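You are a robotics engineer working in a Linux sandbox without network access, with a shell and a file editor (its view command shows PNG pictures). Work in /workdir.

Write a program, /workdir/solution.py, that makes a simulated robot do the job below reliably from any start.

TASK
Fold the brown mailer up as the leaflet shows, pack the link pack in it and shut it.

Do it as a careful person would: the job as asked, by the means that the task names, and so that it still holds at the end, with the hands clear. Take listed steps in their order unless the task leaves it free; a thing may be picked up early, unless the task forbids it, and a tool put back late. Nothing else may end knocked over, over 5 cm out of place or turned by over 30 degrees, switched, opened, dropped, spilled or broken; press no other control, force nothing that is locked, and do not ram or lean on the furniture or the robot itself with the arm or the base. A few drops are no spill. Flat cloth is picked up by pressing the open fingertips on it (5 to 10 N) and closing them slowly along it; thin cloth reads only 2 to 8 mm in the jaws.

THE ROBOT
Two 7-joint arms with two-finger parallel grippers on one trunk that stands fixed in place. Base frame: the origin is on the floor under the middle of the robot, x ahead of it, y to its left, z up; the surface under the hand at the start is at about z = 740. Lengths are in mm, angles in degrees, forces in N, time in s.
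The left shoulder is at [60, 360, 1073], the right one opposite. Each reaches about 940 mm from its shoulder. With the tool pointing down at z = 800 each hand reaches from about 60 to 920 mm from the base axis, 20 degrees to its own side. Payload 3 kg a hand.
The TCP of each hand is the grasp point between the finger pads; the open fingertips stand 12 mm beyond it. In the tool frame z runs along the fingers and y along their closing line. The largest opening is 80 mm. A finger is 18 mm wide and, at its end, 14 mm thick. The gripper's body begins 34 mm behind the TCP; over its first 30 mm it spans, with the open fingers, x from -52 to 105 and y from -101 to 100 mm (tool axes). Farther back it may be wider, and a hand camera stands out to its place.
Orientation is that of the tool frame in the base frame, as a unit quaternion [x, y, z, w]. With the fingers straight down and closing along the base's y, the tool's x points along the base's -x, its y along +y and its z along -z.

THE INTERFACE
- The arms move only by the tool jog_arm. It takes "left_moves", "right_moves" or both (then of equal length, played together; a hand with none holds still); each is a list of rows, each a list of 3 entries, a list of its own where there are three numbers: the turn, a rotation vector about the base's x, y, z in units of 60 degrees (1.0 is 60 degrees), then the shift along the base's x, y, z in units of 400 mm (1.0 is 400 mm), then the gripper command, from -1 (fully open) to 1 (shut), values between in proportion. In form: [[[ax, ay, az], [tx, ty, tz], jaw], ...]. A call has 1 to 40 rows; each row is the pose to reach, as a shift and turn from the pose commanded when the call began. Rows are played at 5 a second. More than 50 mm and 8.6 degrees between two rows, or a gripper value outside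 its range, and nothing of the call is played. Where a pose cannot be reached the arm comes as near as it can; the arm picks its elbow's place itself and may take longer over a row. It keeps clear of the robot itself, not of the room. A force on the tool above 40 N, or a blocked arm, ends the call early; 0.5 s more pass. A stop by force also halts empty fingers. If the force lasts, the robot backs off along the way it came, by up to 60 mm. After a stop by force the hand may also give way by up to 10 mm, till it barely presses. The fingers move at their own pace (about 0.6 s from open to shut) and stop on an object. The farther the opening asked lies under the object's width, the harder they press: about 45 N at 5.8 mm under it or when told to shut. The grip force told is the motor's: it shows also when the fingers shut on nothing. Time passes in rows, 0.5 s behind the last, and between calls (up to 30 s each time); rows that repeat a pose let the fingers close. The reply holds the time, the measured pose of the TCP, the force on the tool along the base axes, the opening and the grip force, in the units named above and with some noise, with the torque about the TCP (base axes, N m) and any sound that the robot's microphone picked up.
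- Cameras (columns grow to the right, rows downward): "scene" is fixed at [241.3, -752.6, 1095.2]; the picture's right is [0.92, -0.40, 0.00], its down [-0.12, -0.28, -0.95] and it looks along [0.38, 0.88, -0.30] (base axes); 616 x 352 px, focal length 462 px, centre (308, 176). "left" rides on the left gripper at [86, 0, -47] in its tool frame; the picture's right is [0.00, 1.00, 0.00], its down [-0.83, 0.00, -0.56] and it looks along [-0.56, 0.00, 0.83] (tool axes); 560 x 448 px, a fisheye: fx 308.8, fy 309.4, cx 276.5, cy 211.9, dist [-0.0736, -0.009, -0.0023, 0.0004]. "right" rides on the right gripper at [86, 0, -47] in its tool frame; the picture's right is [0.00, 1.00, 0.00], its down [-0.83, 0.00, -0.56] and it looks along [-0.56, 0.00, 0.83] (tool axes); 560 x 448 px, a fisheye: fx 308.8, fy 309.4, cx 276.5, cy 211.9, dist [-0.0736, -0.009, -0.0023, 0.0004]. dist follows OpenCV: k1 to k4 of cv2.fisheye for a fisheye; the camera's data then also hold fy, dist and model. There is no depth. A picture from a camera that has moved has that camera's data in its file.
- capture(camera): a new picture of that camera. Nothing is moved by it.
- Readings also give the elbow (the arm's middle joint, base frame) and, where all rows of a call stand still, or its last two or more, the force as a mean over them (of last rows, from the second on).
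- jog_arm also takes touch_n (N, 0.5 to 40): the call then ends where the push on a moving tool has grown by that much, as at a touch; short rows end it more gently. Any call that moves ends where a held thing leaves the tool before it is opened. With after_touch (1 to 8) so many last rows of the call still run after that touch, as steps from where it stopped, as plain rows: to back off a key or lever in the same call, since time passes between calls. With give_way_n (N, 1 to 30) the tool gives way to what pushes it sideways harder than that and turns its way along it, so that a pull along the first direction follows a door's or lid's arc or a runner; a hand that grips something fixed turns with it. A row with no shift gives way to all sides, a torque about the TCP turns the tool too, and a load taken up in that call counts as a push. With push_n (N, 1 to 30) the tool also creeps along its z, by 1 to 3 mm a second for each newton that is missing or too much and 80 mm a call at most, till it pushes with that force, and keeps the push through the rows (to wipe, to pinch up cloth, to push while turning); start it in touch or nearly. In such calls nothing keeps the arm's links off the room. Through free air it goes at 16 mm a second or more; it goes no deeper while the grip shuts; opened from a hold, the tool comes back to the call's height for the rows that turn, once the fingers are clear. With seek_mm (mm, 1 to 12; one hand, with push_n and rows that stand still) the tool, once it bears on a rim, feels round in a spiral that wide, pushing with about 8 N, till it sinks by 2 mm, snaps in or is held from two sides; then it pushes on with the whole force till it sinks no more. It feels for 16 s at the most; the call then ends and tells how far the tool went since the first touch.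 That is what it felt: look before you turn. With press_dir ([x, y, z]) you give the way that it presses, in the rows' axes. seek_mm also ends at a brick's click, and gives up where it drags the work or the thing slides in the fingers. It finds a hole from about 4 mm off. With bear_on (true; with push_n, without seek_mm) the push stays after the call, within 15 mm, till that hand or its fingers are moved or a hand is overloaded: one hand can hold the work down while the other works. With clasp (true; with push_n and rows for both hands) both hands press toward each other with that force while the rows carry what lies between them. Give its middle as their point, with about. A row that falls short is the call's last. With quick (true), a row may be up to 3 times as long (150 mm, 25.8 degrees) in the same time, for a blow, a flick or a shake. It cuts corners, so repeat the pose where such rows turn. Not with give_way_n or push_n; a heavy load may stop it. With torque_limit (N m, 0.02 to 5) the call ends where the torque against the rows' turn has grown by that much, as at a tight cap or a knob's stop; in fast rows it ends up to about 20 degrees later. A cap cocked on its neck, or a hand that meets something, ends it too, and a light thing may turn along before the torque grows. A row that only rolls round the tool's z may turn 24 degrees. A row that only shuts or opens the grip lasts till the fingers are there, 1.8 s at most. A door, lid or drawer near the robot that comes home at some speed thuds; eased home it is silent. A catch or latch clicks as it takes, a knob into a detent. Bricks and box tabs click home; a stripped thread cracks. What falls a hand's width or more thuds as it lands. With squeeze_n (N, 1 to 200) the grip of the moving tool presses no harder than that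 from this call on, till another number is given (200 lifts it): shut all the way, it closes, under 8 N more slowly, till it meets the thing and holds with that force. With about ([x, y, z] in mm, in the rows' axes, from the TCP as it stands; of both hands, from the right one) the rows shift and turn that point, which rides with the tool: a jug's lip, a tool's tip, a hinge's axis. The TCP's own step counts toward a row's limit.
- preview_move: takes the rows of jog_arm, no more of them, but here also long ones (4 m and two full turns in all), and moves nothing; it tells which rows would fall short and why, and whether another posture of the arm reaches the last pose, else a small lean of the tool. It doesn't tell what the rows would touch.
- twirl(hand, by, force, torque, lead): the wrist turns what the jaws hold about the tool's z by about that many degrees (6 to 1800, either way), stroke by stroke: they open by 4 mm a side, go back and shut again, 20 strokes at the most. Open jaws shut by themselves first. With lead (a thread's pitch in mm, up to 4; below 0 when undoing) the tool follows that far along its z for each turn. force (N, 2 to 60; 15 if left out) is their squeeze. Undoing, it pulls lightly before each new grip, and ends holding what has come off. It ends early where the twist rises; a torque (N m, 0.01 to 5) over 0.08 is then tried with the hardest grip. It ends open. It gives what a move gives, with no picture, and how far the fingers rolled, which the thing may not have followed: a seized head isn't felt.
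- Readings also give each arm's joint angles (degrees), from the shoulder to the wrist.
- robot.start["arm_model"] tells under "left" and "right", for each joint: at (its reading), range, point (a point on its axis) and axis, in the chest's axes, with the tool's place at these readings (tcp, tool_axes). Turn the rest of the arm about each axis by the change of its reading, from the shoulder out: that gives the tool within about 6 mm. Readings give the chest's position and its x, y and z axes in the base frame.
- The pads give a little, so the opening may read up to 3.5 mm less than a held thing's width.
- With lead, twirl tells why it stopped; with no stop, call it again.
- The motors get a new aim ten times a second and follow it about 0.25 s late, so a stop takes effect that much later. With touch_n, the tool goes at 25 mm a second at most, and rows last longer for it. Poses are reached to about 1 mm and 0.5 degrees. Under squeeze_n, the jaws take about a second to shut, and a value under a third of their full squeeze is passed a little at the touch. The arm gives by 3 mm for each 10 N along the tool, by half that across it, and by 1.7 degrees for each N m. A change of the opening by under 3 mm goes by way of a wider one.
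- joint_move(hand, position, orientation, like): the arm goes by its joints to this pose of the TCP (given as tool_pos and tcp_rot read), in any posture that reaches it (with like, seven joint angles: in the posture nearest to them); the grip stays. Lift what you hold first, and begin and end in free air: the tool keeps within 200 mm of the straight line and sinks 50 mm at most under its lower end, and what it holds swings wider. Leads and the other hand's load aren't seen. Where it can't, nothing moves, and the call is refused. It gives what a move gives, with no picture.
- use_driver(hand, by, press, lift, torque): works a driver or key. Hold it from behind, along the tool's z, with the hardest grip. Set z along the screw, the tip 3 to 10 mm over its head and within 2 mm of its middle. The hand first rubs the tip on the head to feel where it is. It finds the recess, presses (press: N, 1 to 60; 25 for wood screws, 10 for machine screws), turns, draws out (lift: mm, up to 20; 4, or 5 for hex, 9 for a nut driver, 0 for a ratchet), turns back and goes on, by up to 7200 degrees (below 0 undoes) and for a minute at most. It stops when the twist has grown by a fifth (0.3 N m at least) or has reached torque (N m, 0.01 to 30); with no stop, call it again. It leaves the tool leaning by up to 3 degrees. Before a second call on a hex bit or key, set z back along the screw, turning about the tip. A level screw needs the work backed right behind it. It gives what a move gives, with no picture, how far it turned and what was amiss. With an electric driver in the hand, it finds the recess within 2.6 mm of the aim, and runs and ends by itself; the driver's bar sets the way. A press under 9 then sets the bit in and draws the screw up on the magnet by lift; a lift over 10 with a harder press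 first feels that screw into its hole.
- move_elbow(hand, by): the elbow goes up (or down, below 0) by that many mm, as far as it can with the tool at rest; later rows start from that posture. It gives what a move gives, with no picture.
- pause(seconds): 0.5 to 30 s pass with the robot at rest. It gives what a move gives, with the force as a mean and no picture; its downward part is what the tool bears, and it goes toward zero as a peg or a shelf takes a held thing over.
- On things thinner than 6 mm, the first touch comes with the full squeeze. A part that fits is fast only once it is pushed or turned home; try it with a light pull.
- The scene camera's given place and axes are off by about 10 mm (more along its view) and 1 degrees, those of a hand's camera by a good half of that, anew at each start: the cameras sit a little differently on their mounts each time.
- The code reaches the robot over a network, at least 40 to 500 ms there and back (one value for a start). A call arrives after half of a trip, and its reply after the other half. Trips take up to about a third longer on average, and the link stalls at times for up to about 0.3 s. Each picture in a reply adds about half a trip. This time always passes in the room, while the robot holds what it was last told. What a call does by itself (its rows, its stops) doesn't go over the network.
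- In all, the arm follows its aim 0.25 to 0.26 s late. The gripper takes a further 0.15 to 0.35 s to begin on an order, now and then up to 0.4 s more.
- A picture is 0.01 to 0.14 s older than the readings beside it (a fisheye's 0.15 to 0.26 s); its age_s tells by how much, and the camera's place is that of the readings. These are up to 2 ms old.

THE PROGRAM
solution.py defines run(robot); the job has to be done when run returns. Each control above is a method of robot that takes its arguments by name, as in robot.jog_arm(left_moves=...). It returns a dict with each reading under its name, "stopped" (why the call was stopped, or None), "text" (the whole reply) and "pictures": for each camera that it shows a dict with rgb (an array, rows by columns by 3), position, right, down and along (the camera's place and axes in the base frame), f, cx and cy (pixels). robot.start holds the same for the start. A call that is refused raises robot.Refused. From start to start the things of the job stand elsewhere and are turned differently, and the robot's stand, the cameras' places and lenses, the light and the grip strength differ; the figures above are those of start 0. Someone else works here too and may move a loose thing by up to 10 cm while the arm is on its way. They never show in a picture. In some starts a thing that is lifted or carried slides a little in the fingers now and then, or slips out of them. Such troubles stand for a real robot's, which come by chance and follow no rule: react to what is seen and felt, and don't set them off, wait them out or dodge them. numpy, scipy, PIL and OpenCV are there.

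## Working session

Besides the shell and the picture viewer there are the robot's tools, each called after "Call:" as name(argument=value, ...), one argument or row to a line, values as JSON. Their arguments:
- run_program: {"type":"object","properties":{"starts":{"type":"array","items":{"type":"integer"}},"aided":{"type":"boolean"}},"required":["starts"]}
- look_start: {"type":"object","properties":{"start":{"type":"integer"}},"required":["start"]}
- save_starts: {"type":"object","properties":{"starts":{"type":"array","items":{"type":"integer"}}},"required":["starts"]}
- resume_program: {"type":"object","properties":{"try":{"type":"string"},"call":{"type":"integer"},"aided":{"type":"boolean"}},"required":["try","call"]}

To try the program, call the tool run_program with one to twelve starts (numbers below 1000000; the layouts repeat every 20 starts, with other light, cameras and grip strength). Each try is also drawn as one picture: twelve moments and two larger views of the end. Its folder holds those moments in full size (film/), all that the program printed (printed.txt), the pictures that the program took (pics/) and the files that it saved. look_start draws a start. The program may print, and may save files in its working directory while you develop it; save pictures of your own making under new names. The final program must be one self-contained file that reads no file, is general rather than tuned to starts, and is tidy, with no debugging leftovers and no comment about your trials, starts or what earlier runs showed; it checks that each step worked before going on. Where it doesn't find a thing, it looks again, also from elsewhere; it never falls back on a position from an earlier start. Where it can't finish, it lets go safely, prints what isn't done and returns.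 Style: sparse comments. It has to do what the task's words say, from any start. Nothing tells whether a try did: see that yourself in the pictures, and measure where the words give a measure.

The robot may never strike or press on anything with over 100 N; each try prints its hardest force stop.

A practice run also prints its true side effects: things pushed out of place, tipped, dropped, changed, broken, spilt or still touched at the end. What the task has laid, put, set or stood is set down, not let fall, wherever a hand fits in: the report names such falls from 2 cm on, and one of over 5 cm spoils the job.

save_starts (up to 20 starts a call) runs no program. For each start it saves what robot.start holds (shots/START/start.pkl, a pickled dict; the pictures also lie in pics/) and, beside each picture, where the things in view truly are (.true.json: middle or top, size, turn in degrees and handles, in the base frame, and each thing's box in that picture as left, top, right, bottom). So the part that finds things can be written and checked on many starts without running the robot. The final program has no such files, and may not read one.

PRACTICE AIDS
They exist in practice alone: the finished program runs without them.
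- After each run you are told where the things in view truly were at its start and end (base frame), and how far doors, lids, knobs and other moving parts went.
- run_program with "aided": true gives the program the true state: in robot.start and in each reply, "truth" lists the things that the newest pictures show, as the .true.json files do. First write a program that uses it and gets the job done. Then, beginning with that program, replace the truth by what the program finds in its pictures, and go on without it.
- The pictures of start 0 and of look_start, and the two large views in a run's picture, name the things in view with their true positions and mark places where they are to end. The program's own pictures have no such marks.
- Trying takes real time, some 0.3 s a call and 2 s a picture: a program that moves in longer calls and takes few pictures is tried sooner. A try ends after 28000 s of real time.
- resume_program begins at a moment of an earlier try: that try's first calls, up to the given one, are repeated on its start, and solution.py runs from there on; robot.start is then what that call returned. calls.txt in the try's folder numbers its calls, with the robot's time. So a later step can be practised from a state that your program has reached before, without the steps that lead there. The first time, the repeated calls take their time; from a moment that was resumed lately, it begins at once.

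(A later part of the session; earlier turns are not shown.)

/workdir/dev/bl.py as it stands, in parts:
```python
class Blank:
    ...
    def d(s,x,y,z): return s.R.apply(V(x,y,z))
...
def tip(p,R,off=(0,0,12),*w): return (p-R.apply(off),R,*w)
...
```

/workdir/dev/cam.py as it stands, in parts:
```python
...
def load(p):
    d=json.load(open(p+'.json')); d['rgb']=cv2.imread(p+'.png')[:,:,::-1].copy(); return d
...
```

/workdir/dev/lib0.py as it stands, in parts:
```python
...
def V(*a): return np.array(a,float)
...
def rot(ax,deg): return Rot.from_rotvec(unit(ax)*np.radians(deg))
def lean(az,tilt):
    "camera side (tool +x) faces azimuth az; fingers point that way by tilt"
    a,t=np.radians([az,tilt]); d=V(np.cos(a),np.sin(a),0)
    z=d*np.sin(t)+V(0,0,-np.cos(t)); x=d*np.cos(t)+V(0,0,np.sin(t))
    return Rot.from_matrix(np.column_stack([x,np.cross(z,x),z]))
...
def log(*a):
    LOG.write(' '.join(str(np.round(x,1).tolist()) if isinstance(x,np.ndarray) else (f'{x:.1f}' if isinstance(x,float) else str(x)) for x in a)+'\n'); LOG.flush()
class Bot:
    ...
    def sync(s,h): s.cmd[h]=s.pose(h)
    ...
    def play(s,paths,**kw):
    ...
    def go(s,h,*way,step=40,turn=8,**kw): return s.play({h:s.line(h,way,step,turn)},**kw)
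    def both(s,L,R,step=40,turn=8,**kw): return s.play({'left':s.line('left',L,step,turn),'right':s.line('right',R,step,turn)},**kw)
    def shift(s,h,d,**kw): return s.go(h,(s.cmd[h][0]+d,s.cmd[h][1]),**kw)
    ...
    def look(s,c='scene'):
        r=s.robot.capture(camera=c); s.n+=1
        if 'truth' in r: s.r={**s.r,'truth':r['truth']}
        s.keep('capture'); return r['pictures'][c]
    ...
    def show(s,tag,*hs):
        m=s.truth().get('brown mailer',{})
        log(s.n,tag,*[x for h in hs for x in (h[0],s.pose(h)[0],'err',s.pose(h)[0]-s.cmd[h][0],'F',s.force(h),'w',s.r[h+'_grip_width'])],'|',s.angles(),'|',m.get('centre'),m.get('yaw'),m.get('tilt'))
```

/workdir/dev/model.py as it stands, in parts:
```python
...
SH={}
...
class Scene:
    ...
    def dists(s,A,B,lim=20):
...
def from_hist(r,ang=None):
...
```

View /workdir/dev/t.png

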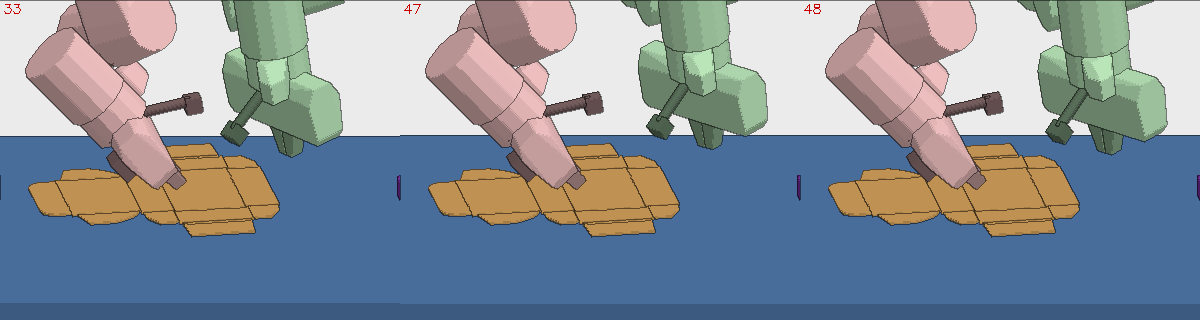

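```bash
cd /workdir; ls; ls dev; cat mk lg mont view; cat dev/lib0.py
```

```text
__pycache__
dev
lg
mk
mont
pics
runs
shots
solution.py
start0
view
bl.py
cam.py
e1.py
e2.py
e3.py
e4.py
e5.py
handview.py
lib0.py
model.py
ov0.png
ov1.png
overview.py
t.png
t2.png
#!/bin/sh
cd /workdir; for f in "$@"; do cat dev/$f.py; done > solution.py; python3 -m py_compile solution.py
cat $(ls -d /workdir/runs/*|tail -1)/log.txt
#!/usr/bin/env python3
import sys,glob,cv2,numpy as np,os
run=sorted(glob.glob('/workdir/runs/*'))[-1] if sys.argv[1]=='-' else glob.glob('/workdir/runs/'+sys.argv[1]+'*')[0]
pat=sys.argv[2]; cols=int(sys.argv[3]); sc=float(sys.argv[4]) if len(sys.argv)>4 else 1
f=[x for x in sorted(glob.glob(run+'/'+pat)) if '/000_' not in x and not x.endswith('json')]
if len(sys.argv)>5: f=eval('f['+sys.argv[5]+']')
crop=eval(sys.argv[6]) if len(sys.argv)>6 else None
im=[cv2.imread(x) for x in f]
if crop: im=[i[crop[1]:crop[3],crop[0]:crop[2]] for i in im]
H=max(i.shape[0] for i in im); W=max(i.shape[1] for i in im); out=[]
for x,i in zip(f,im):
    o=np.zeros((H,W,3),np.uint8); o[:i.shape[0],:i.shape[1]]=np.clip(i*min(2,230/np.percentile(i,99)),0,255)
    o=cv2.resize(o,None,fx=sc,fy=sc,interpolation=cv2.INTER_AREA if sc<1 else cv2.INTER_CUBIC); cv2.putText(o,os.path.basename(x)[:-4],(3,14),0,.5,(0,255,255),1); out.append(o)
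while len(out)%cols: out.append(out[0]*0)
cv2.imwrite('/workdir/dev/t.png',np.vstack([np.hstack(out[i:i+cols]) for i in range(0,len(out),cols)]))
print(run,len(f))
#!/usr/bin/env python3
# view RUN|- calls 'az,el;az,el' cols [scale]
import sys,glob; sys.path.insert(0,'/workdir/dev')
from model import *
run=sorted(glob.glob('/workdir/runs/*'))[-1] if sys.argv[1]=='-' else glob.glob('/workdir/runs/'+sys.argv[1]+'*')[0]
H=pickle.load(open(run+'/hist.pkl','rb')); want=[int(x)%len(H) for x in sys.argv[2].split(',')]; ang={}; out=[]
for i,r in enumerate(H):
    if i in want:
        S=from_hist(r,ang); c=S.T['c:base'][1]+(0,0,45)
        print(i,'LR',S.dists('L','R',60)[:2],[d for d in S.dists(('L','R'),'c',3)])
        for v in sys.argv[3].split(';'): out.append(S.draw(*eval(v),c=c,scale=float(sys.argv[5]) if len(sys.argv)>5 else 1.3,W=400,H=320,text=str(i)))
    else: ang.update({t['name'].replace('brown mailer ',''):t['now'] for t in r.get('truth',[]) if 'now' in t})
grid(out,int(sys.argv[4]))
import numpy as np, cv2, pickle, json
from scipy.spatial.transform import Rotation as Rot, Slerp
HANDS=('left','right')
def V(*a): return np.array(a,float)
def unit(v): v=np.asarray(v,float); return v/np.linalg.norm(v)
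def frame(z, y):
    z=unit(z); y=np.array(y,float); y=unit(y-z*(y@z))
    return Rot.from_matrix(np.column_stack([np.cross(y,z),y,z]))
def rot(ax,deg): return Rot.from_rotvec(unit(ax)*np.radians(deg))
def lean(az,tilt):
    "camera side (tool +x) faces azimuth az; fingers point that way by tilt"
    a,t=np.radians([az,tilt]); d=V(np.cos(a),np.sin(a),0)
    z=d*np.sin(t)+V(0,0,-np.cos(t)); x=d*np.cos(t)+V(0,0,np.sin(t))
    return Rot.from_matrix(np.column_stack([x,np.cross(z,x),z]))
LOG=open('log.txt','w')
def log(*a):
    LOG.write(' '.join(str(np.round(x,1).tolist()) if isinstance(x,np.ndarray) else (f'{x:.1f}' if isinstance(x,float) else str(x)) for x in a)+'\n'); LOG.flush()
class Bot:
    def __init__(s,robot):
        s.robot=robot; s.r=robot.start; s.cmd={}; s.n=0; s.hist=[]
        for h in HANDS: s.sync(h); 
        s.w={h:(80. if s.r[h+'_grip_width']>78 else 0. if s.r[h+'_grasp_force']>5 else s.r[h+'_grip_width']) for h in HANDS}
        s.keep('start')
    def keep(s,tag):
        s.hist.append({**{k:v for k,v in s.r.items() if k not in('pictures','text')},'tag':tag}); pickle.dump(s.hist,open('hist.pkl','wb'))
    def pose(s,h): return V(*s.r[h+'_tool_pos']),Rot.from_quat(s.r[h+'_tcp_rot'])
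    def force(s,h): return V(*s.r[h+'_ft_force'])
    def sync(s,h): s.cmd[h]=s.pose(h)
    def call(s,name,**kw):
        s.r=getattr(s.robot,name)(**kw); s.n+=1; s.keep(name)
        for l in s.r['text'].split('\n'):
            if not l.startswith(('time','left','right','chest','truth','taken')): log('  text',s.n,l.replace('; the commanded pose now lies on the row\'s line, as far along as the tool got','').replace('the force on the tool changed by as much as was asked','touch')[:300])
        return s.r
    def line(s,h,way,step=40,turn=8):
        out=[]; p0,R0=s.cmd[h]; w=s.w[h]
        for q in way:
            p,R=np.array(q[0],float),q[1]; w=q[2] if len(q)>2 else w
            rv=(R*R0.inv()).as_rotvec()
            n=int(max(np.linalg.norm(p-p0)/step,np.degrees(np.linalg.norm(rv))/turn)+0.999) or 1
            out+=[(p0+(p-p0)*k/n,Rot.from_rotvec(rv*k/n)*R0,w) for k in range(1,n+1)]
            p0,R0=p,R
        return out
    def play(s,paths,**kw):
        n=max(map(len,paths.values())); paths={h:P+[P[-1]]*(n-len(P)) for h,P in paths.items()}
        for i in range(0,n,40):
            a={}
            for h,P in paths.items():
                p0,R0=s.cmd[h]
                a[h+'_moves']=[[((R*R0.inv()).as_rotvec(degrees=True)/60).tolist(),((p-p0)/400).tolist(),float(np.clip(1-w/40,-1,1))] for p,R,w in P[i:i+40]]
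            r=s.call('jog_arm',**a,**kw)
            for h,P in paths.items():
                p,R,w=P[i:i+40][-1]; s.cmd[h]=(p,R); s.w[h]=w
                if r['stopped']: s.sync(h)
            if r['stopped']: break
        return r
    def go(s,h,*way,step=40,turn=8,**kw): return s.play({h:s.line(h,way,step,turn)},**kw)
    def both(s,L,R,step=40,turn=8,**kw): return s.play({'left':s.line('left',L,step,turn),'right':s.line('right',R,step,turn)},**kw)
    def shift(s,h,d,**kw): return s.go(h,(s.cmd[h][0]+d,s.cmd[h][1]),**kw)
    def grip(s,h,w,**kw): return s.go(h,(*s.cmd[h],w),**kw)
    def look(s,c='scene'):
        r=s.robot.capture(camera=c); s.n+=1
        if 'truth' in r: s.r={**s.r,'truth':r['truth']}
        s.keep('capture'); return r['pictures'][c]
    def truth(s):
        t=s.r.get('truth') or []
        if isinstance(t,dict): t=t.get('things',[])
        return {x['name'].replace('brown mailer ',''):x for x in t}
    def angles(s): return ' '.join(f"{''.join(w[0] for w in k.split()) if k not in('left lid wing','right lid wing') else k[0]+'W'}={v['now']:.0f}" for k,v in sorted(s.truth().items()) if 'now' in v and abs(v['now'])>0.9)
    def show(s,tag,*hs):
        m=s.truth().get('brown mailer',{})
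        log(s.n,tag,*[x for h in hs for x in (h[0],s.pose(h)[0],'err',s.pose(h)[0]-s.cmd[h][0],'F',s.force(h),'w',s.r[h+'_grip_width'])],'|',s.angles(),'|',m.get('centre'),m.get('yaw'),m.get('tilt'))
```

```bash
cd /workdir; cat dev/bl.py dev/e3.py dev/cam.py dev/model.py
```

```text
class Blank:
    def __init__(s,b):
        m=b.truth()['brown mailer']; s.c=V(m['centre'][0],m['centre'][1],740); s.yaw=m['yaw']; s.R=rot([0,0,1],s.yaw)
    def p(s,x,y=None,z=None): return s.c+s.R.apply(x if y is None else V(x,y,z))
    def d(s,x,y,z): return s.R.apply(V(x,y,z))
    def lean(s,az,t): return lean(s.yaw+az,t)
    def inv(s,p): return s.R.inv().apply(p-s.c)
def tip(p,R,off=(0,0,12),*w): return (p-R.apply(off),R,*w)
def still(b,h,n=4): return b.play({h:[(*b.cmd[h],b.w[h])]*n})
def hold(b,h,n=20):
    b.shift(h,V(0,0,-15),touch_n=3,step=2)
    b.play({h:[(*b.cmd[h],b.w[h])]*5},push_n=n,bear_on=True,press_dir=[0,0,-1]); b.show('hold',h); b.sync(h)
def run(robot):
    b=Bot(robot); B=Blank(b)
    b.both([(V(520,250,950),lean(270,0),0)],[(V(520,-200,950),lean(90,0),50)])
    R=B.lean(270,42)
    b.go('right',tip(B.p(10,25,60),R,(-9,0,12),70),tip(B.p(10,25,10),R,(-9,0,12),70))
    hold(b,'right',28); h='left'
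    R=B.lean(90,-1); off=(9,0,12.3); x=-25
    b.go(h,tip(B.p(x,-115,40),R,off),tip(B.p(x,-103,5),R,off))
    b.shift(h,V(0,0,-10),touch_n=2,step=1); b.show('table',h)
    p0=b.cmd[h][0]+B.d(0,-99.5-B.inv(b.cmd[h][0]+R.apply(off))[1]+8,0)
    def arc(a):
        t=np.radians(a); return (p0+B.d(0,48*(1-np.cos(t)),48*np.sin(t)),R)
    for A in ([0,0,0],[1,2,3,4,5],[6,7,8,9,10],[11,12,13,14,15],[16,17,18,19,20],[22,24,26,28,30],[35,40,45],[50,55]):
        b.go(h,*map(arc,A)); still(b,h,8); log(A[-1],B.inv(b.pose(h)[0]+b.pose(h)[1].apply(off)),B.R.inv().apply(b.force(h)),b.truth()['front wall']['now'],b.truth()['brown mailer']['centre'])
    if b.truth()['front wall']['now']<20: return
    b.shift(h,B.d(0,-30,0),step=4); b.show('rel',h)
    for t in (1,5,20):
        b.call('pause',seconds=t); b.show('wait')
    R=B.lean(90,42)
    b.go(h,tip(B.p(-40,-125,30),R,(9,0,12)))
    b.go(h,tip(B.p(-40,-125,15),R,(9,0,12)))
    for a in (70,90,110,130,150,170):
        def at(a,r=36):
            t=np.radians(a); return tip(B.p(-40,-51.5-r*np.cos(t)-1.5*np.sin(t),max(15,1.5+r*np.sin(t)-1.5*np.cos(t))),R,(9,0,12))
        b.go(h,*[at(x) for x in range(10,a+1,10)],step=10); still(b,h,8); b.show(f'push {a}',h)
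        b.go(h,*[at(x) for x in range(a,9,-10)],step=20); b.show('rel')
        for t in (2,10):
            b.call('pause',seconds=t); b.show('wait')
    b.look('left')
    for t in (30,30):
        b.call('pause',seconds=t); b.show('wait')
import json,numpy as np,cv2
def load(p):
    d=json.load(open(p+'.json')); d['rgb']=cv2.imread(p+'.png')[:,:,::-1].copy(); return d
def project(d,P):
    P=np.asarray(P,float)-d['position']
    x,y,z=P@np.array(d['right']),P@np.array(d['down']),P@np.array(d['along'])
    if d.get('model')=='fisheye':
        r=np.hypot(x,y)+1e-9; t=np.arctan2(r,z); k=d['dist']
        td=t*(1+k[0]*t**2+k[1]*t**4+k[2]*t**6+k[3]*t**8)
        return np.stack([d['f']*td*x/r+d['cx'],d['fy']*td*y/r+d['cy']],-1)
    return np.stack([d['f']*x/z+d['cx'],d.get('fy',d['f'])*y/z+d['cy']],-1)
def ortho(d,c,yaw,xr,yr,s,z):
    a=np.radians(yaw); X,Y=np.meshgrid(np.arange(xr[0],xr[1],1/s),np.arange(yr[1],yr[0],-1/s))
    P=np.stack([c[0]+X*np.cos(a)-Y*np.sin(a),c[1]+X*np.sin(a)+Y*np.cos(a),X*0+z],-1)
    uv=project(d,P).astype(np.float32)
    return cv2.remap(d['rgb'],uv[...,0],uv[...,1],cv2.INTER_CUBIC)
"""Offline geometric model (mm, table top z=740): two arms + blank. Kinematics and distances only."""
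import numpy as np, mujoco, pickle, cv2
from scipy.spatial.transform import Rotation as Rot
from scipy.spatial import ConvexHull
AM=pickle.load(open('/workdir/shots/0/start.pkl','rb'))['arm_model']
CH=np.array([0,0,1073.1])
def fk(h,q):
    m=AM[h]; R=np.eye(3); t=np.zeros(3); ax=[];pt=[];T=[]
    for a,p,q0,qi in zip(m['axis'],m['point'],m['at'],q):
        a=np.array(a)/np.linalg.norm(a);p=np.array(p)
        ax.append(R@a);pt.append(R@p+t+CH)
        r=Rot.from_rotvec(a*np.radians(qi-q0)).as_matrix()
        t=t+R@(p-r@p); R=R@r; T.append((R,t+CH))
    return R@np.array(m['tcp'])+t+CH,Rot.from_matrix(R@np.array(m['tool_axes']).T),np.array(ax),np.array(pt),T
def ik(h,p,R,q,it=60):
    q=np.array(q,float); lo,hi=np.array(AM[h]['range']).T; mid=(lo+hi)/2; half=(hi-lo)/2
    for _ in range(it):
        pp,RR,ax,pt,_=fk(h,q)
        e=np.r_[(p-pp)/300,(R*RR.inv()).as_rotvec()]
        n=np.linalg.norm(e)
        if n<1e-4: break
        if n>0.2: e*=0.2/n
        J=np.vstack([np.cross(ax,pp-pt).T/300,ax.T]); W=np.diag(1/(1+20*np.abs((q-mid)/half)**12))
        q=np.clip(q+np.degrees(W@J.T@np.linalg.solve(J@W@J.T+1e-4*np.eye(6),e)),lo,hi)
    return q,n
def prism(poly): return np.array([(x,y,z) for x,y in poly for z in(-1.5,1.5)],float)
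def mir(P,s): return [(s*x,y) for x,y in P]
def rect(a,b,c,d): return [(a,c),(b,c),(b,d),(a,d)]
PAN={'base':(None,None,None,rect(-83.3,83.3,-51.5,51.5)),
 'front wall':('base',(0,-51.5),(-1,0),rect(-80,80,-99.5,-51.5)),
 'back wall':('base',(0,51.5),(1,0),rect(-80,80,51.5,99.4)),
 'lid':('back wall',(0,99.4),(1,0),rect(-72,72,99.4,199)),
 'tuck flap':('lid',(0,199),(1,0),[(-67,199),(67,199),(67,221),(64,231),(57,238),(47,241),(-47,241),(-57,238),(-64,231),(-67,221)])}
for n,s in(('left',-1),('right',1)):
    E=[(80,54.3),(123,54.3),(127,58),(127,81),(103,95),(80,97)]
    PAN[n+' back ear']=('back wall',(s*80,76),(0,-s),mir(E,s))
    PAN[n+' front ear']=('front wall',(s*80,-76),(0,-s),[(x,-y) for x,y in mir(E,s)])
    PAN[n+' outer wall']=('base',(s*83.3,0),(0,-s),mir(rect(83.3,131.3,-53,53),s))
    PAN[n+' wall top']=(n+' outer wall',(s*131.3,0),(0,-s),mir(rect(131.3,138.1,-49,49),s))
    PAN[n+' inner wall']=(n+' wall top',(s*138.1,0),(0,-s),mir([(138.1,-49),(184,-46),(184,46),(138.1,49)],s))
    PAN[n+' lid wing']=('lid',(s*72,148),(0,-s),mir([(72,102),(80,104),(92,113),(103,128),(111,143),(111,179),(72,191)],s))
def box(x0,x1,y0,y1,z0,z1): return np.array([(x,y,z) for x in(x0,x1) for y in(y0,y1) for z in(z0,z1)],float)
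def cyl(a,b,r,r2=None):
    a,b=np.array(a,float),np.array(b,float); d=(b-a)/np.linalg.norm(b-a); u=np.cross(d,[.3,.5,.81]); u/=np.linalg.norm(u); v=np.cross(d,u)
    t=np.linspace(0,2*np.pi,14)[:-1]; c=np.outer(np.cos(t),u)+np.outer(np.sin(t),v)
    return np.vstack([a+c*r,b+c*(r2 or r)])
HAND={'body':np.vstack([box(-19,19,-96,95,-34,-35),box(-22,22,-102,101,-44,-45),box(-27,27,-100,98,-90,-100),box(-15,15,-100,100,-110,-122),cyl((0,0,-92),(0,0,-107),32)]),
 'bbox':box(-52,-24,-19,19,-78,-43),
 'cam':Rot.from_euler('y',-34,degrees=True).apply(box(-11,11,-12,12,-22,0))+(86,0,-47),
 'stalk':cyl((92,0,-62),(30,0,-100),7),
 'l7':cyl((0,0,-107),(0,0,-160),45),
 'bulge':np.vstack([box(10,50,-40,-20,-158,-112),box(45,70,-75,-50,-145,-115)])}
FING=np.vstack([box(-9,9,0,14,-5,12.3),box(-10.5,10.5,0,26,-40,-28)])
def link_shapes(h):
    m=AM[h]; P=np.array(m['point']); A=np.array(m['axis']); tcp=np.array(m['tcp']); up=-np.array(m['tool_axes'][2])
    f=P[4]-P[3]; f/=np.linalg.norm(f); s=A[5]
    return {'l6a':(5,cyl(tcp+up*160,tcp+up*262,48)),'l6b':(5,cyl(P[5]-s*50,P[5]+s*30,50)),
      'l5':(4,np.vstack([cyl(P[5]+s*25,P[5]+s*115,52,42),cyl(P[4]-f*200+s*10,P[4]-f*190+s*10,55)])),
      'l4':(3,cyl(P[3],P[4]-f*200,65,58)),'el':(3,cyl(P[3]-A[3]*85,P[3]+A[3]*85,60)),'up':(2,cyl(P[0],P[2],62))}
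LS={h:link_shapes(h) for h in AM}
SH={}
for n,v in PAN.items(): SH['c:'+n]=prism(v[3])
SH['c:pack']=box(-47.5,47.5,-26,26,-15,15)
SH['t:table']=box(300,1000,-600,600,700,740)
for h in AM:
    for n,v in HAND.items(): SH[h[0].upper()+':'+n]=v
    SH[h[0].upper()+':f+']=FING; SH[h[0].upper()+':f-']=FING*(1,-1,1)
    for n,(i,v) in LS[h].items(): SH[h[0].upper()+':'+n]=v
NAMES=list(SH); IDX={n:i for i,n in enumerate(NAMES)}
xml='<mujoco><asset>'+''.join(f'<mesh name="m{i}" vertex="{" ".join(map(str,(SH[n]/1000).ravel()))}"/>' for i,n in enumerate(NAMES))+'</asset><worldbody>'+''.join(f'<body mocap="true"><geom type="mesh" mesh="m{i}"/></body>' for i in range(len(NAMES)))+'</worldbody></mujoco>'
M=mujoco.MjModel.from_xml_string(xml); D=mujoco.MjData(M)
FACES={n:ConvexHull(v) for n,v in SH.items()}
def card_T(ang,R0=np.eye(3),t0=np.array([0,0,741.5])):
    T={'base':(R0,t0)}
    for n,(par,pv,ax,_) in PAN.items():
        if par:
            r=Rot.from_rotvec(np.array([*ax,0])*np.radians(ang.get(n,0))).as_matrix(); p=np.array([*pv,0.]); R,t=T[par]
            T[n]=(R@r,t+R@(p-r@p))
    return T
def expand(a):
    K={'fw':['front wall'],'bw':['back wall'],'lid':['lid'],'tf':['tuck flap']}
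    for k,n in dict(fe='front ear',be='back ear',ow='outer wall',wt='wall top',iw='inner wall',W='lid wing').items():
        K['l'+k]=['left '+n];K['r'+k]=['right '+n];K[k]=['left '+n,'right '+n]
    return {n:v for k,v in a.items() for n in K.get(k,[k])}
class Scene:
    def __init__(s): s.T={'t:table':(np.eye(3),np.zeros(3))}
    def card(s,ang,c=(470,0),yaw=90,R=None,z=741.5):
        for n,v in card_T(expand(ang),Rot.from_euler('z',yaw,degrees=True).as_matrix() if R is None else R,np.array([c[0],c[1],z])).items(): s.T['c:'+n]=v
    def pack(s,p,R): s.T['c:pack']=(R.as_matrix(),np.array(p,float))
    def hand(s,h,p,R,w,q=None):
        k=h[0].upper()+':'; R=R.as_matrix()
        for n in HAND: s.T[k+n]=(R,p)
        s.T[k+'f+']=(R,p+R[:,1]*w/2); s.T[k+'f-']=(R,p-R[:,1]*w/2)
        for n in LS[h]: s.T.pop(k+n,None)
        if q is not None:
            T=fk(h,q)[4]
            for n,(i,v) in LS[h].items(): s.T[k+n]=T[i]
    def dists(s,A,B,lim=20):
        for n,(R,t) in s.T.items():
            i=IDX[n]; D.mocap_pos[i]=t/1000; mujoco.mju_mat2Quat(D.mocap_quat[i],np.ascontiguousarray(R).ravel())
        mujoco.mj_kinematics(M,D); out=[]
        for a in s.T:
            if a.startswith(A):
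                for b in s.T:
                    if b.startswith(B):
                        i,j=IDX[a],IDX[b]
                        if np.linalg.norm(D.geom_xpos[i]-D.geom_xpos[j])>M.geom_rbound[i]+M.geom_rbound[j]+lim/1000: continue
                        d=mujoco.mj_geomDistance(M,D,i,j,lim/1000,None)*1000
                        if d<lim-1e-6: out.append((round(d,1),a,b))
        return sorted(out)
    def draw(s,az,el,c=(470,0,800),scale=1.3,W=480,H=400,text=''):
        a,e=np.radians([az,el]); v=np.array([np.cos(a)*np.cos(e),np.sin(a)*np.cos(e),np.sin(e)]); r=np.array([-np.sin(a),np.cos(a),0]); u=np.cross(v,r)
        im=np.full((H,W,3),235,np.uint8); Z=np.full((H,W),-1e9); ID=np.zeros((H,W),int); L=v*0.7+u*0.6+r*0.35
        for n,(R,t) in s.T.items():
            P=SH[n]@R.T+t-c; S=np.c_[W/2+P@r*scale,H/2-P@u*scale,P@v]; hull=FACES[n]
            col=np.array({'c':(90,160,210),'t':(170,120,80),'L':(190,235,190),'R':(200,200,250)}[n[0]] if n!='c:pack' else (170,50,130),float)*(0.5 if n[2:] in('cam','bbox','stalk') else 0.75 if n[2:] in('f+','f-') else 1)
            for f,eq in zip(hull.simplices,hull.equations):
                nn=R@eq[:3]
                if nn@v<1e-3: continue
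                q=S[f]; x0,y0=np.maximum(q[:,:2].min(0).astype(int),0); x1,y1=np.minimum(q[:,:2].max(0).astype(int)+2,(W,H))
                if x0>=x1 or y0>=y1: continue
                m=np.zeros((y1-y0,x1-x0),np.uint8); cv2.fillConvexPoly(m,np.round((q[:,:2]-(x0,y0))*16).astype(np.int32),1,8,4)
                X,Y=np.meshgrid(np.arange(x0,x1),np.arange(y0,y1)); z=np.clip(q[0,2]-((X-q[0,0])*(nn@r)-(Y-q[0,1])*(nn@u))/scale/(nn@v),q[:,2].min(),q[:,2].max())
                k=(m>0)&(z>Z[y0:y1,x0:x1]); Z[y0:y1,x0:x1][k]=z[k]; im[y0:y1,x0:x1][k]=col*(0.55+0.45*np.clip(nn@L,0,1)); ID[y0:y1,x0:x1][k]=IDX[n]+1
        e=(ID!=np.roll(ID,1,0))|(ID!=np.roll(ID,1,1)); im[e]//=2
        cv2.putText(im,text,(3,13),0,.45,(0,0,200),1); return im
def grid(ims,cols,path='/workdir/dev/t.png'):
    ims=list(ims)
    while len(ims)%cols: ims.append(ims[0]*0)
    cv2.imwrite(path,np.vstack([np.hstack(ims[i:i+cols]) for i in range(0,len(ims),cols)]))
def from_hist(r,ang=None):
    S=Scene(); T={t['name'].replace('brown mailer ',''):t for t in r.get('truth',[])}; ang={} if ang is None else ang
    ang.update({k:v['now'] for k,v in T.items() if 'now' in v})
    if 'brown mailer' in T:
        m=T['brown mailer']; R=None
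        if m['tilt']>1:
            K=[k for k in T if k in PAN and 'pivot' in T[k]]; C=card_T(ang,t0=np.zeros(3))
            A=np.array([C[k][0]@np.array([*PAN[k][2],0.]) for k in K]); Bv=np.array([T[k]['axis'] for k in K]); R=Rot.align_vectors(Bv,A)[0].as_matrix()
        S.card(ang,m['centre'],m['yaw'],R,max(741.5,m['centre'][2]))
    if 'link pack' in T: S.pack(T['link pack']['centre'],Rot.from_euler('z',T['link pack']['yaw'],degrees=True))
    for h in AM: S.hand(h,np.array(r[h+'_tool_pos']),Rot.from_quat(r[h+'_tcp_rot']),r[h+'_grip_width'],r[h+'_joint angles'])
    return S
```

View /workdir/start0/pics/000_scene.png

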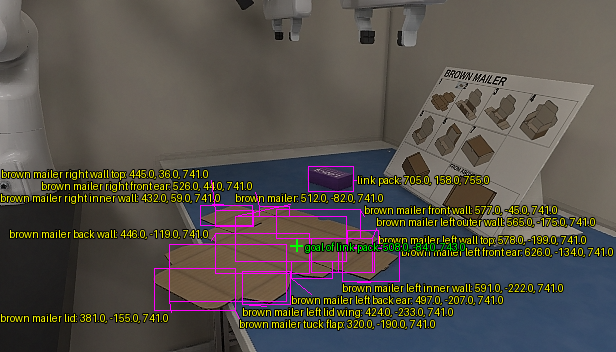

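```bash
cd /workdir; ls runs shots/19 shots/19/pics; python3 - <<E
import json
t=json.load(open('shots/19/pics/000_scene.true.json'))
t=t if isinstance(t,list) else t.get('things',t)
for x in t[:6]: print(x)
for i in range(20):
    import glob
    T={}
    for f in glob.glob(f'shots/{i}/pics/*.true.json'):
        t=json.load(open(f)); t=t if isinstance(t,list) else t.get('things',t)
        for x in t: T[x['name']]=x
    print(i,[(k[:8],v['centre'][:2],v.get('yaw')) for k,v in T.items() if 'now' not in v])
E
```

```text
runs:
002_start1
003_start1
004_start19
005_start19
006_start19
007_start5
008_start5
009_start5
010_start5
011_start5
012_start5
013_start5

shots/19:
pics
start.pkl

shots/19/pics:
000_left.json
000_left.png
000_left.true.json
000_right.json
000_right.png
000_right.true.json
000_scene.json
000_scene.png
000_scene.true.json
{'name': 'brown mailer', 'centre': [479.0, 0.0, 741.0], 'size': [166.0, 103.0, 3.0], 'yaw': 94.0, 'tilt': 0, 'foot_top_z': [740.0, 743.0], 'box': [233, 232, 310, 260]}
{'name': 'link pack', 'centre': [473.0, 294.0, 755.0], 'size': [95.0, 52.0, 30.0], 'yaw': -28.0, 'tilt': 0, 'foot_top_z': [740.0, 770.0], 'box': [194, 205, 229, 222]}
{'name': 'brown mailer inside', 'top': [475.0, 0.0, 743.0], 'size': [122.0, 76.0], 'yaw': 94.0}
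{'name': 'brown mailer left front ear', 'centre': [560.0, -97.0, 741.0], 'handles': [[558.0, -114.0, 741.0]], 'moves': 'turns', 'axis': [-1.0, -0.07, 0.0], 'pivot': [561.0, -74.0, 741.0], 'now': -0.0, 'shut_open': [90.0, 0.0], 'box': [312, 244, 335, 254]}
{'name': 'brown mailer left outer wall', 'centre': [487.0, -107.0, 741.0], 'moves': 'turns', 'axis': [-1.0, -0.07, 0.0], 'pivot': [485.0, -83.0, 741.0], 'now': -0.0, 'shut_open': [90.0, 0.0], 'box': [275, 249, 327, 267]}
{'name': 'brown mailer left wall top', 'centre': [489.0, -135.0, 741.0], 'moves': 'turns', 'axis': [-1.0, -0.07, 0.0], 'pivot': [488.0, -131.0, 741.0], 'now': -0.0, 'shut_open': [90.0, 0.0], 'box': [291, 255, 327, 267]}Traceback (most recent call last):
  File "<stdin>", line 11, in <module>
KeyError: 'centre'
```

```bash
cd /workdir; python3 - <<'E'
import re
s=open('dev/model.py').read()
s=s.replace("""                        d=mujoco.mj_geomDistance(M,D,i,j,lim/1000,None)*1000
""","""                        d=mujoco.mj_geomDistance(M,D,i,j,lim/1000,None)*1000
                        if abs(d)<1e-6: d=exact(SH[a]@s.T[a][0].T+s.T[a][1],SH[b]@s.T[b][0].T+s.T[b][1])
""")
s=s.replace("class Scene:","""def exact(A,B):
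    from scipy.optimize import nnls
    c=A.mean(0); X=np.c_[(A-c).T,-(B-c).T]; W=1e4
    E=np.zeros((2,X.shape[1])); E[0,:len(A)]=W; E[1,len(A):]=W
    x=nnls(np.vstack([X,E]),np.r_[0,0,0,W,W],maxiter=2000)[0]
    return float(np.linalg.norm(X@x))
class Scene:""")
open('dev/model.py','w').write(s)
E
python3 - <<'E'
import sys,glob; sys.path.insert(0,'/workdir/dev')
from model import *
for run in sorted(glob.glob('/workdir/runs/0*'))[3:]:
    try: H=pickle.load(open(run+'/hist.pkl','rb'))
    except: continue
    ang={}; best=[]
    for i,r in enumerate(H):
        S=from_hist(r,ang); d=S.dists('L','R',60)
        if d: best.append((d[0],i))
    print(run[-10:],sorted(best)[:3])
E
cat > dev/e6.py <<'E'
def run(robot):
    b=Bot(robot); B=Blank(b)
    b.both([(V(450,300,1000),lean(180,0),80)],[(V(450,-330,1050),lean(180,0),80)])
    h='left'
    def twist(x,y,az,w,F,deg,tag):
        B=Blank(b); R=B.lean(az,0); p=B.p(x,y,0)
        b.go(h,tip(p+V(0,0,50),R,(0,0,12),w),tip(p+V(0,0,9),R,(0,0,12),w))
        b.shift(h,V(0,0,-15),touch_n=3,step=2)
        b.play({h:[(*b.cmd[h],b.w[h])]*4},push_n=F); b.sync(h); b.show(tag+' pressed',h)
        p=b.cmd[h][0]
        b.go(h,(p,rot([0,0,1],deg)*R),turn=3,push_n=F); b.show(tag+' turned',h); log('torque',V(*b.r[h+'_wrist_torque'])*1000); b.sync(h)
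        b.go(h,(b.cmd[h][0]+V(0,20,0),b.cmd[h][1]),step=3,push_n=F); b.show(tag+' dragged',h); b.sync(h)
        b.shift(h,V(0,0,50)); b.look('scene'); b.show('up')
    twist(0,0,90,80,8,30,'base8')
    twist(0,0,90,80,3,-30,'base3')
    twist(160,0,180,64,8,30,'inner8')
    twist(107,0,180,76,8,-30,'outer8')
    twist(0,-76,90,80,8,30,'front8')
    twist(0,150,90,80,8,-30,'lid8')
E
./mk lib0 bl e6
```

```text
Traceback (most recent call last):
  File "<stdin>", line 8, in <module>
  File "/workdir/dev/model.py", line 148, in from_hist
    for h in AM: S.hand(h,np.array(r[h+'_tool_pos']),Rot.from_quat(r[h+'_tcp_rot']),r[h+'_grip_width'],r[h+'_joint angles'])
                                   ~^^^^^^^^^^^^^^^
KeyError: 'left_tool_pos'
```

Call:
run_program(
  starts=[19],
  aided=true,
)

```text
start 19: the program ran to its end; ended at 75 s after 43 calls; force stops 0; side effects: none; picture: runs/014_start19/film.png
truly, at the start (base frame, mm): brown mailer middle [479.0, 0.0, 741.0], turned 94.0 degrees; link pack middle [473.0, 294.0, 755.0], turned -28.0 degrees; brown mailer inside top [475.0, 0.0, 743.0], turned 94.0 degrees; brown mailer left front ear middle [560.0, -97.0, 741.0], turned to -0.0 degrees (shut 90.0, open 0.0); brown mailer left outer wall middle [487.0, -107.0, 741.0], turned to -0.0 degrees (shut 90.0, open 0.0); brown mailer left wall top middle [489.0, -135.0, 741.0], turned to -0.0 degrees (shut 90.0, open 0.0); brown mailer left inner wall middle [490.0, -161.0, 741.0], turned to 0.0 degrees (shut 90.0, open 0.0); brown mailer front wall middle [554.0, 5.0, 741.0], turned to 0.0 degrees (shut 90.0, open 0.0); brown mailer left back ear middle [412.0, -107.0, 741.0], turned to 0.0 degrees (shut 90.0, open 0.0); brown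 mailer back wall middle [404.0, -5.0, 741.0], turned to -0.0 degrees (shut 90.0, open 0.0); brown mailer left lid wing middle [335.0, -99.0, 741.0], turned to 0.0 degrees (shut 90.0, open 0.0); brown mailer right inner wall middle [468.0, 161.0, 741.0], turned to 0.0 degrees (shut 90.0, open 0.0); brown mailer right front ear middle [547.0, 107.0, 741.0], turned to -0.0 degrees (shut 90.0, open 0.0); brown mailer right outer wall middle [472.0, 107.0, 741.0], turned to -0.0 degrees (shut 90.0, open 0.0); brown mailer lid middle [330.0, -10.0, 741.0], turned to -0.0 degrees (shut 90.0, open 0.0); leaflet middle [816.0, -56.0, 873.0], turned -99.0 degrees
truly, at the end (base frame, mm): brown mailer middle [484.0, 29.0, 742.0], turned 96.0 degrees; link pack middle [473.0, 294.0, 755.0], turned -28.0 degrees; brown mailer inside top [480.0, 29.0, 743.0], turned 96.0 degrees; brown mailer lid middle [335.0, 13.0, 742.0], turned to 0.0 degrees (shut 90.0, open 0.0); brown mailer back wall middle [408.0, 21.0, 742.0], turned to -0.0 degrees (shut 90.0, open 0.0); brown mailer right lid wing middle [324.0, 101.0, 742.0], turned to 0.2 degrees (shut 90.0, open 0.0); brown mailer tuck flap middle [265.0, 5.0, 742.0], turned to 0.1 degrees (shut 90.0, open 0.0); brown mailer left lid wing middle [344.0, -76.0, 742.0], turned to 0.1 degrees (shut 90.0, open 0.0); brown mailer right back ear middle [399.0, 122.0, 742.0], turned to 0.2 degrees (shut 90.0, open 0.0); brown mailer left back ear middle [421.0, -80.0, 742.0], turned to 0.1 degrees (shut 90.0, open 0.0); brown mailer right outer wall middle [472.0, 136.0, 742.0], turned to 0.0 degrees (shut 90.0, open 0.0); brown mailer right wall top middle [469.0, 163.0, 742.0], turned to -0.1 degrees (shut 90.0, open 0.0); brown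 mailer left outer wall middle [495.0, -78.0, 742.0], turned to -0.0 degrees (shut 90.0, open 0.0); brown mailer right inner wall middle [466.0, 189.0, 742.0], turned to 0.1 degrees (shut 90.0, open 0.0); brown mailer left wall top middle [498.0, -105.0, 742.0], turned to 0.0 degrees (shut 90.0, open 0.0); brown mailer front wall middle [558.0, 37.0, 742.0], turned to -0.1 degrees (shut 90.0, open 0.0)
truly, parts that move: brown mailer left front ear turns from 90 (shut) to 0 (open) degrees: -0 at the start, -0 to -0 on the way, 0 at the end; brown mailer left outer wall turns from 90 (shut) to 0 (open) degrees: -0 at the start, -0 to -0 on the way, -0 at the end; brown mailer left wall top turns from 90 (shut) to 0 (open) degrees: -0 at the start, -0 to -0 on the way, 0 at the end; brown mailer left inner wall turns from 90 (shut) to 0 (open) degrees: 0 at the start, 0 to 0 on the way, 0 at the end; brown mailer front wall turns from 90 (shut) to 0 (open) degrees: 0 at the start, -0.1 to 0.1 on the way, -0.1 at the end; brown mailer left back ear turns from 90 (shut) to 0 (open) degrees: 0 at the start, 0 to 0.1 on the way, 0.1 at the end; brown mailer back wall turns from 90 (shut) to 0 (open) degrees: -0 at the start, -0 to -0 on the way, -0 at the end; brown mailer left lid wing turns from 90 (shut) to 0 (open) degrees: 0 at the start, 0 to 0.1 on the way, 0.1 at the end
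```

```bash
cd /workdir; ./lg
```

```text
  text 3 stopped in row 5 (left hand): touch
4 base8 pressed l [479.2, -1.2, 755.2] err [0.0, 0.0, 0.0] F [-1.2, -1.0, 8.7] w 79.8 |  | [479.0, 0.0, 741.0] 94.0 0
5 base8 turned l [480.2, 0.1, 755.3] err [1.0, 1.3, 0.1] F [1.8, 1.3, 8.4] w 79.7 |  | [479.0, 0.0, 741.0] 94.0 0
torque [50.0, -10.0, -130.0]
6 base8 dragged l [478.1, 17.5, 755.1] err [-2.1, -2.6, -0.2] F [-4.2, -3.0, 8.1] w 79.7 |  | [479.0, 4.0, 741.0] 94.0 0
8 up |  | [479.0, 4.0, 742.0] 94.0 0
  text 10 stopped in row 3 (left hand): touch
11 base3 pressed l [479.9, 5.2, 755.3] err [0.0, 0.0, 0.0] F [-0.3, 0.7, 3.7] w 80.0 |  | [479.0, 4.0, 741.0] 94.0 0
12 base3 turned l [480.2, 5.4, 755.3] err [0.3, 0.2, 0.0] F [-0.5, 0.0, 4.3] w 80.1 |  | [478.0, 4.0, 741.0] 94.0 0
torque [0.0, -10.0, 70.0]
13 base3 dragged l [479.9, 25.3, 755.3] err [-0.3, -0.1, 0.0] F [-0.9, -0.1, 2.3] w 80.1 |  | [478.0, 5.0, 741.0] 94.0 0
15 up |  | [478.0, 5.0, 742.0] 94.0 0
  text 17 stopped in row 5 (left hand): touch
18 inner8 pressed l [467.7, 164.7, 755.2] err [0.0, 0.0, 0.0] F [-2.4, 0.6, 8.7] w 63.6 |  | [478.0, 5.0, 742.0] 94.0 0
19 inner8 turned l [467.8, 164.6, 755.2] err [0.1, -0.1, 0.0] F [1.0, -0.7, 7.9] w 64.1 |  | [490.0, 7.0, 742.0] 98.0 0
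torque [-50.0, 50.0, -180.0]
20 inner8 dragged l [467.7, 182.1, 755.3] err [-0.1, -2.5, 0.1] F [0.0, -6.7, 7.9] w 64.2 |  | [491.0, 12.0, 741.0] 99.0 0
22 up |  | [491.0, 12.0, 742.0] 99.0 0
  text 24 stopped in row 4 (left hand): touch
25 outer8 pressed l [473.5, 120.1, 755.1] err [0.0, 0.0, 0.0] F [-1.9, 2.2, 8.7] w 75.9 |  | [491.0, 12.0, 741.0] 99.0 0
26 outer8 turned l [473.9, 119.0, 755.3] err [0.4, -1.1, 0.2] F [-0.4, -3.5, 8.0] w 75.8 |  | [485.0, 15.0, 741.0] 96.0 0
torque [10.0, 110.0, 180.0]
27 outer8 dragged l [473.9, 137.8, 755.2] err [0.0, -1.2, -0.1] F [1.6, -5.3, 8.2] w 75.8 |  | [486.0, 24.0, 741.0] 96.0 0
29 up |  | [486.0, 24.0, 742.0] 96.0 0
  text 31 stopped in row 3 (left hand): touch
32 front8 pressed l [561.0, 34.3, 755.2] err [0.0, 0.0, 0.0] F [-2.5, 1.7, 6.8] w 79.8 |  | [486.0, 24.0, 741.0] 96.0 0
33 front8 turned l [563.3, 35.5, 755.0] err [2.3, 1.2, -0.2] F [2.0, 1.2, 10.0] w 79.8 |  | [485.0, 22.0, 742.0] 97.0 0
torque [200.0, 80.0, -130.0]
34 front8 dragged l [560.6, 51.6, 755.1] err [-2.7, -3.9, 0.1] F [-2.6, -4.7, 8.5] w 79.6 |  | [485.0, 26.0, 741.0] 97.0 0
36 up |  | [485.0, 26.0, 742.0] 97.0 0
  text 38 stopped in row 3 (left hand): touch
39 lid8 pressed l [336.5, 11.3, 755.2] err [0.0, 0.0, 0.0] F [-2.7, 1.8, 8.6] w 80.1 |  | [485.0, 26.0, 742.0] 97.0 0
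40 lid8 turned l [336.8, 10.9, 755.3] err [0.3, -0.4, 0.1] F [0.4, 0.6, 6.3] w 80.1 |  | [484.0, 25.0, 742.0] 97.0 0
torque [-20.0, 10.0, 190.0]
41 lid8 dragged l [337.1, 28.4, 755.1] err [0.3, -2.5, -0.2] F [-0.2, -5.1, 7.0] w 79.6 |  | [484.0, 29.0, 742.0] 96.0 0
43 up |  | [484.0, 29.0, 742.0] 96.0 0
```

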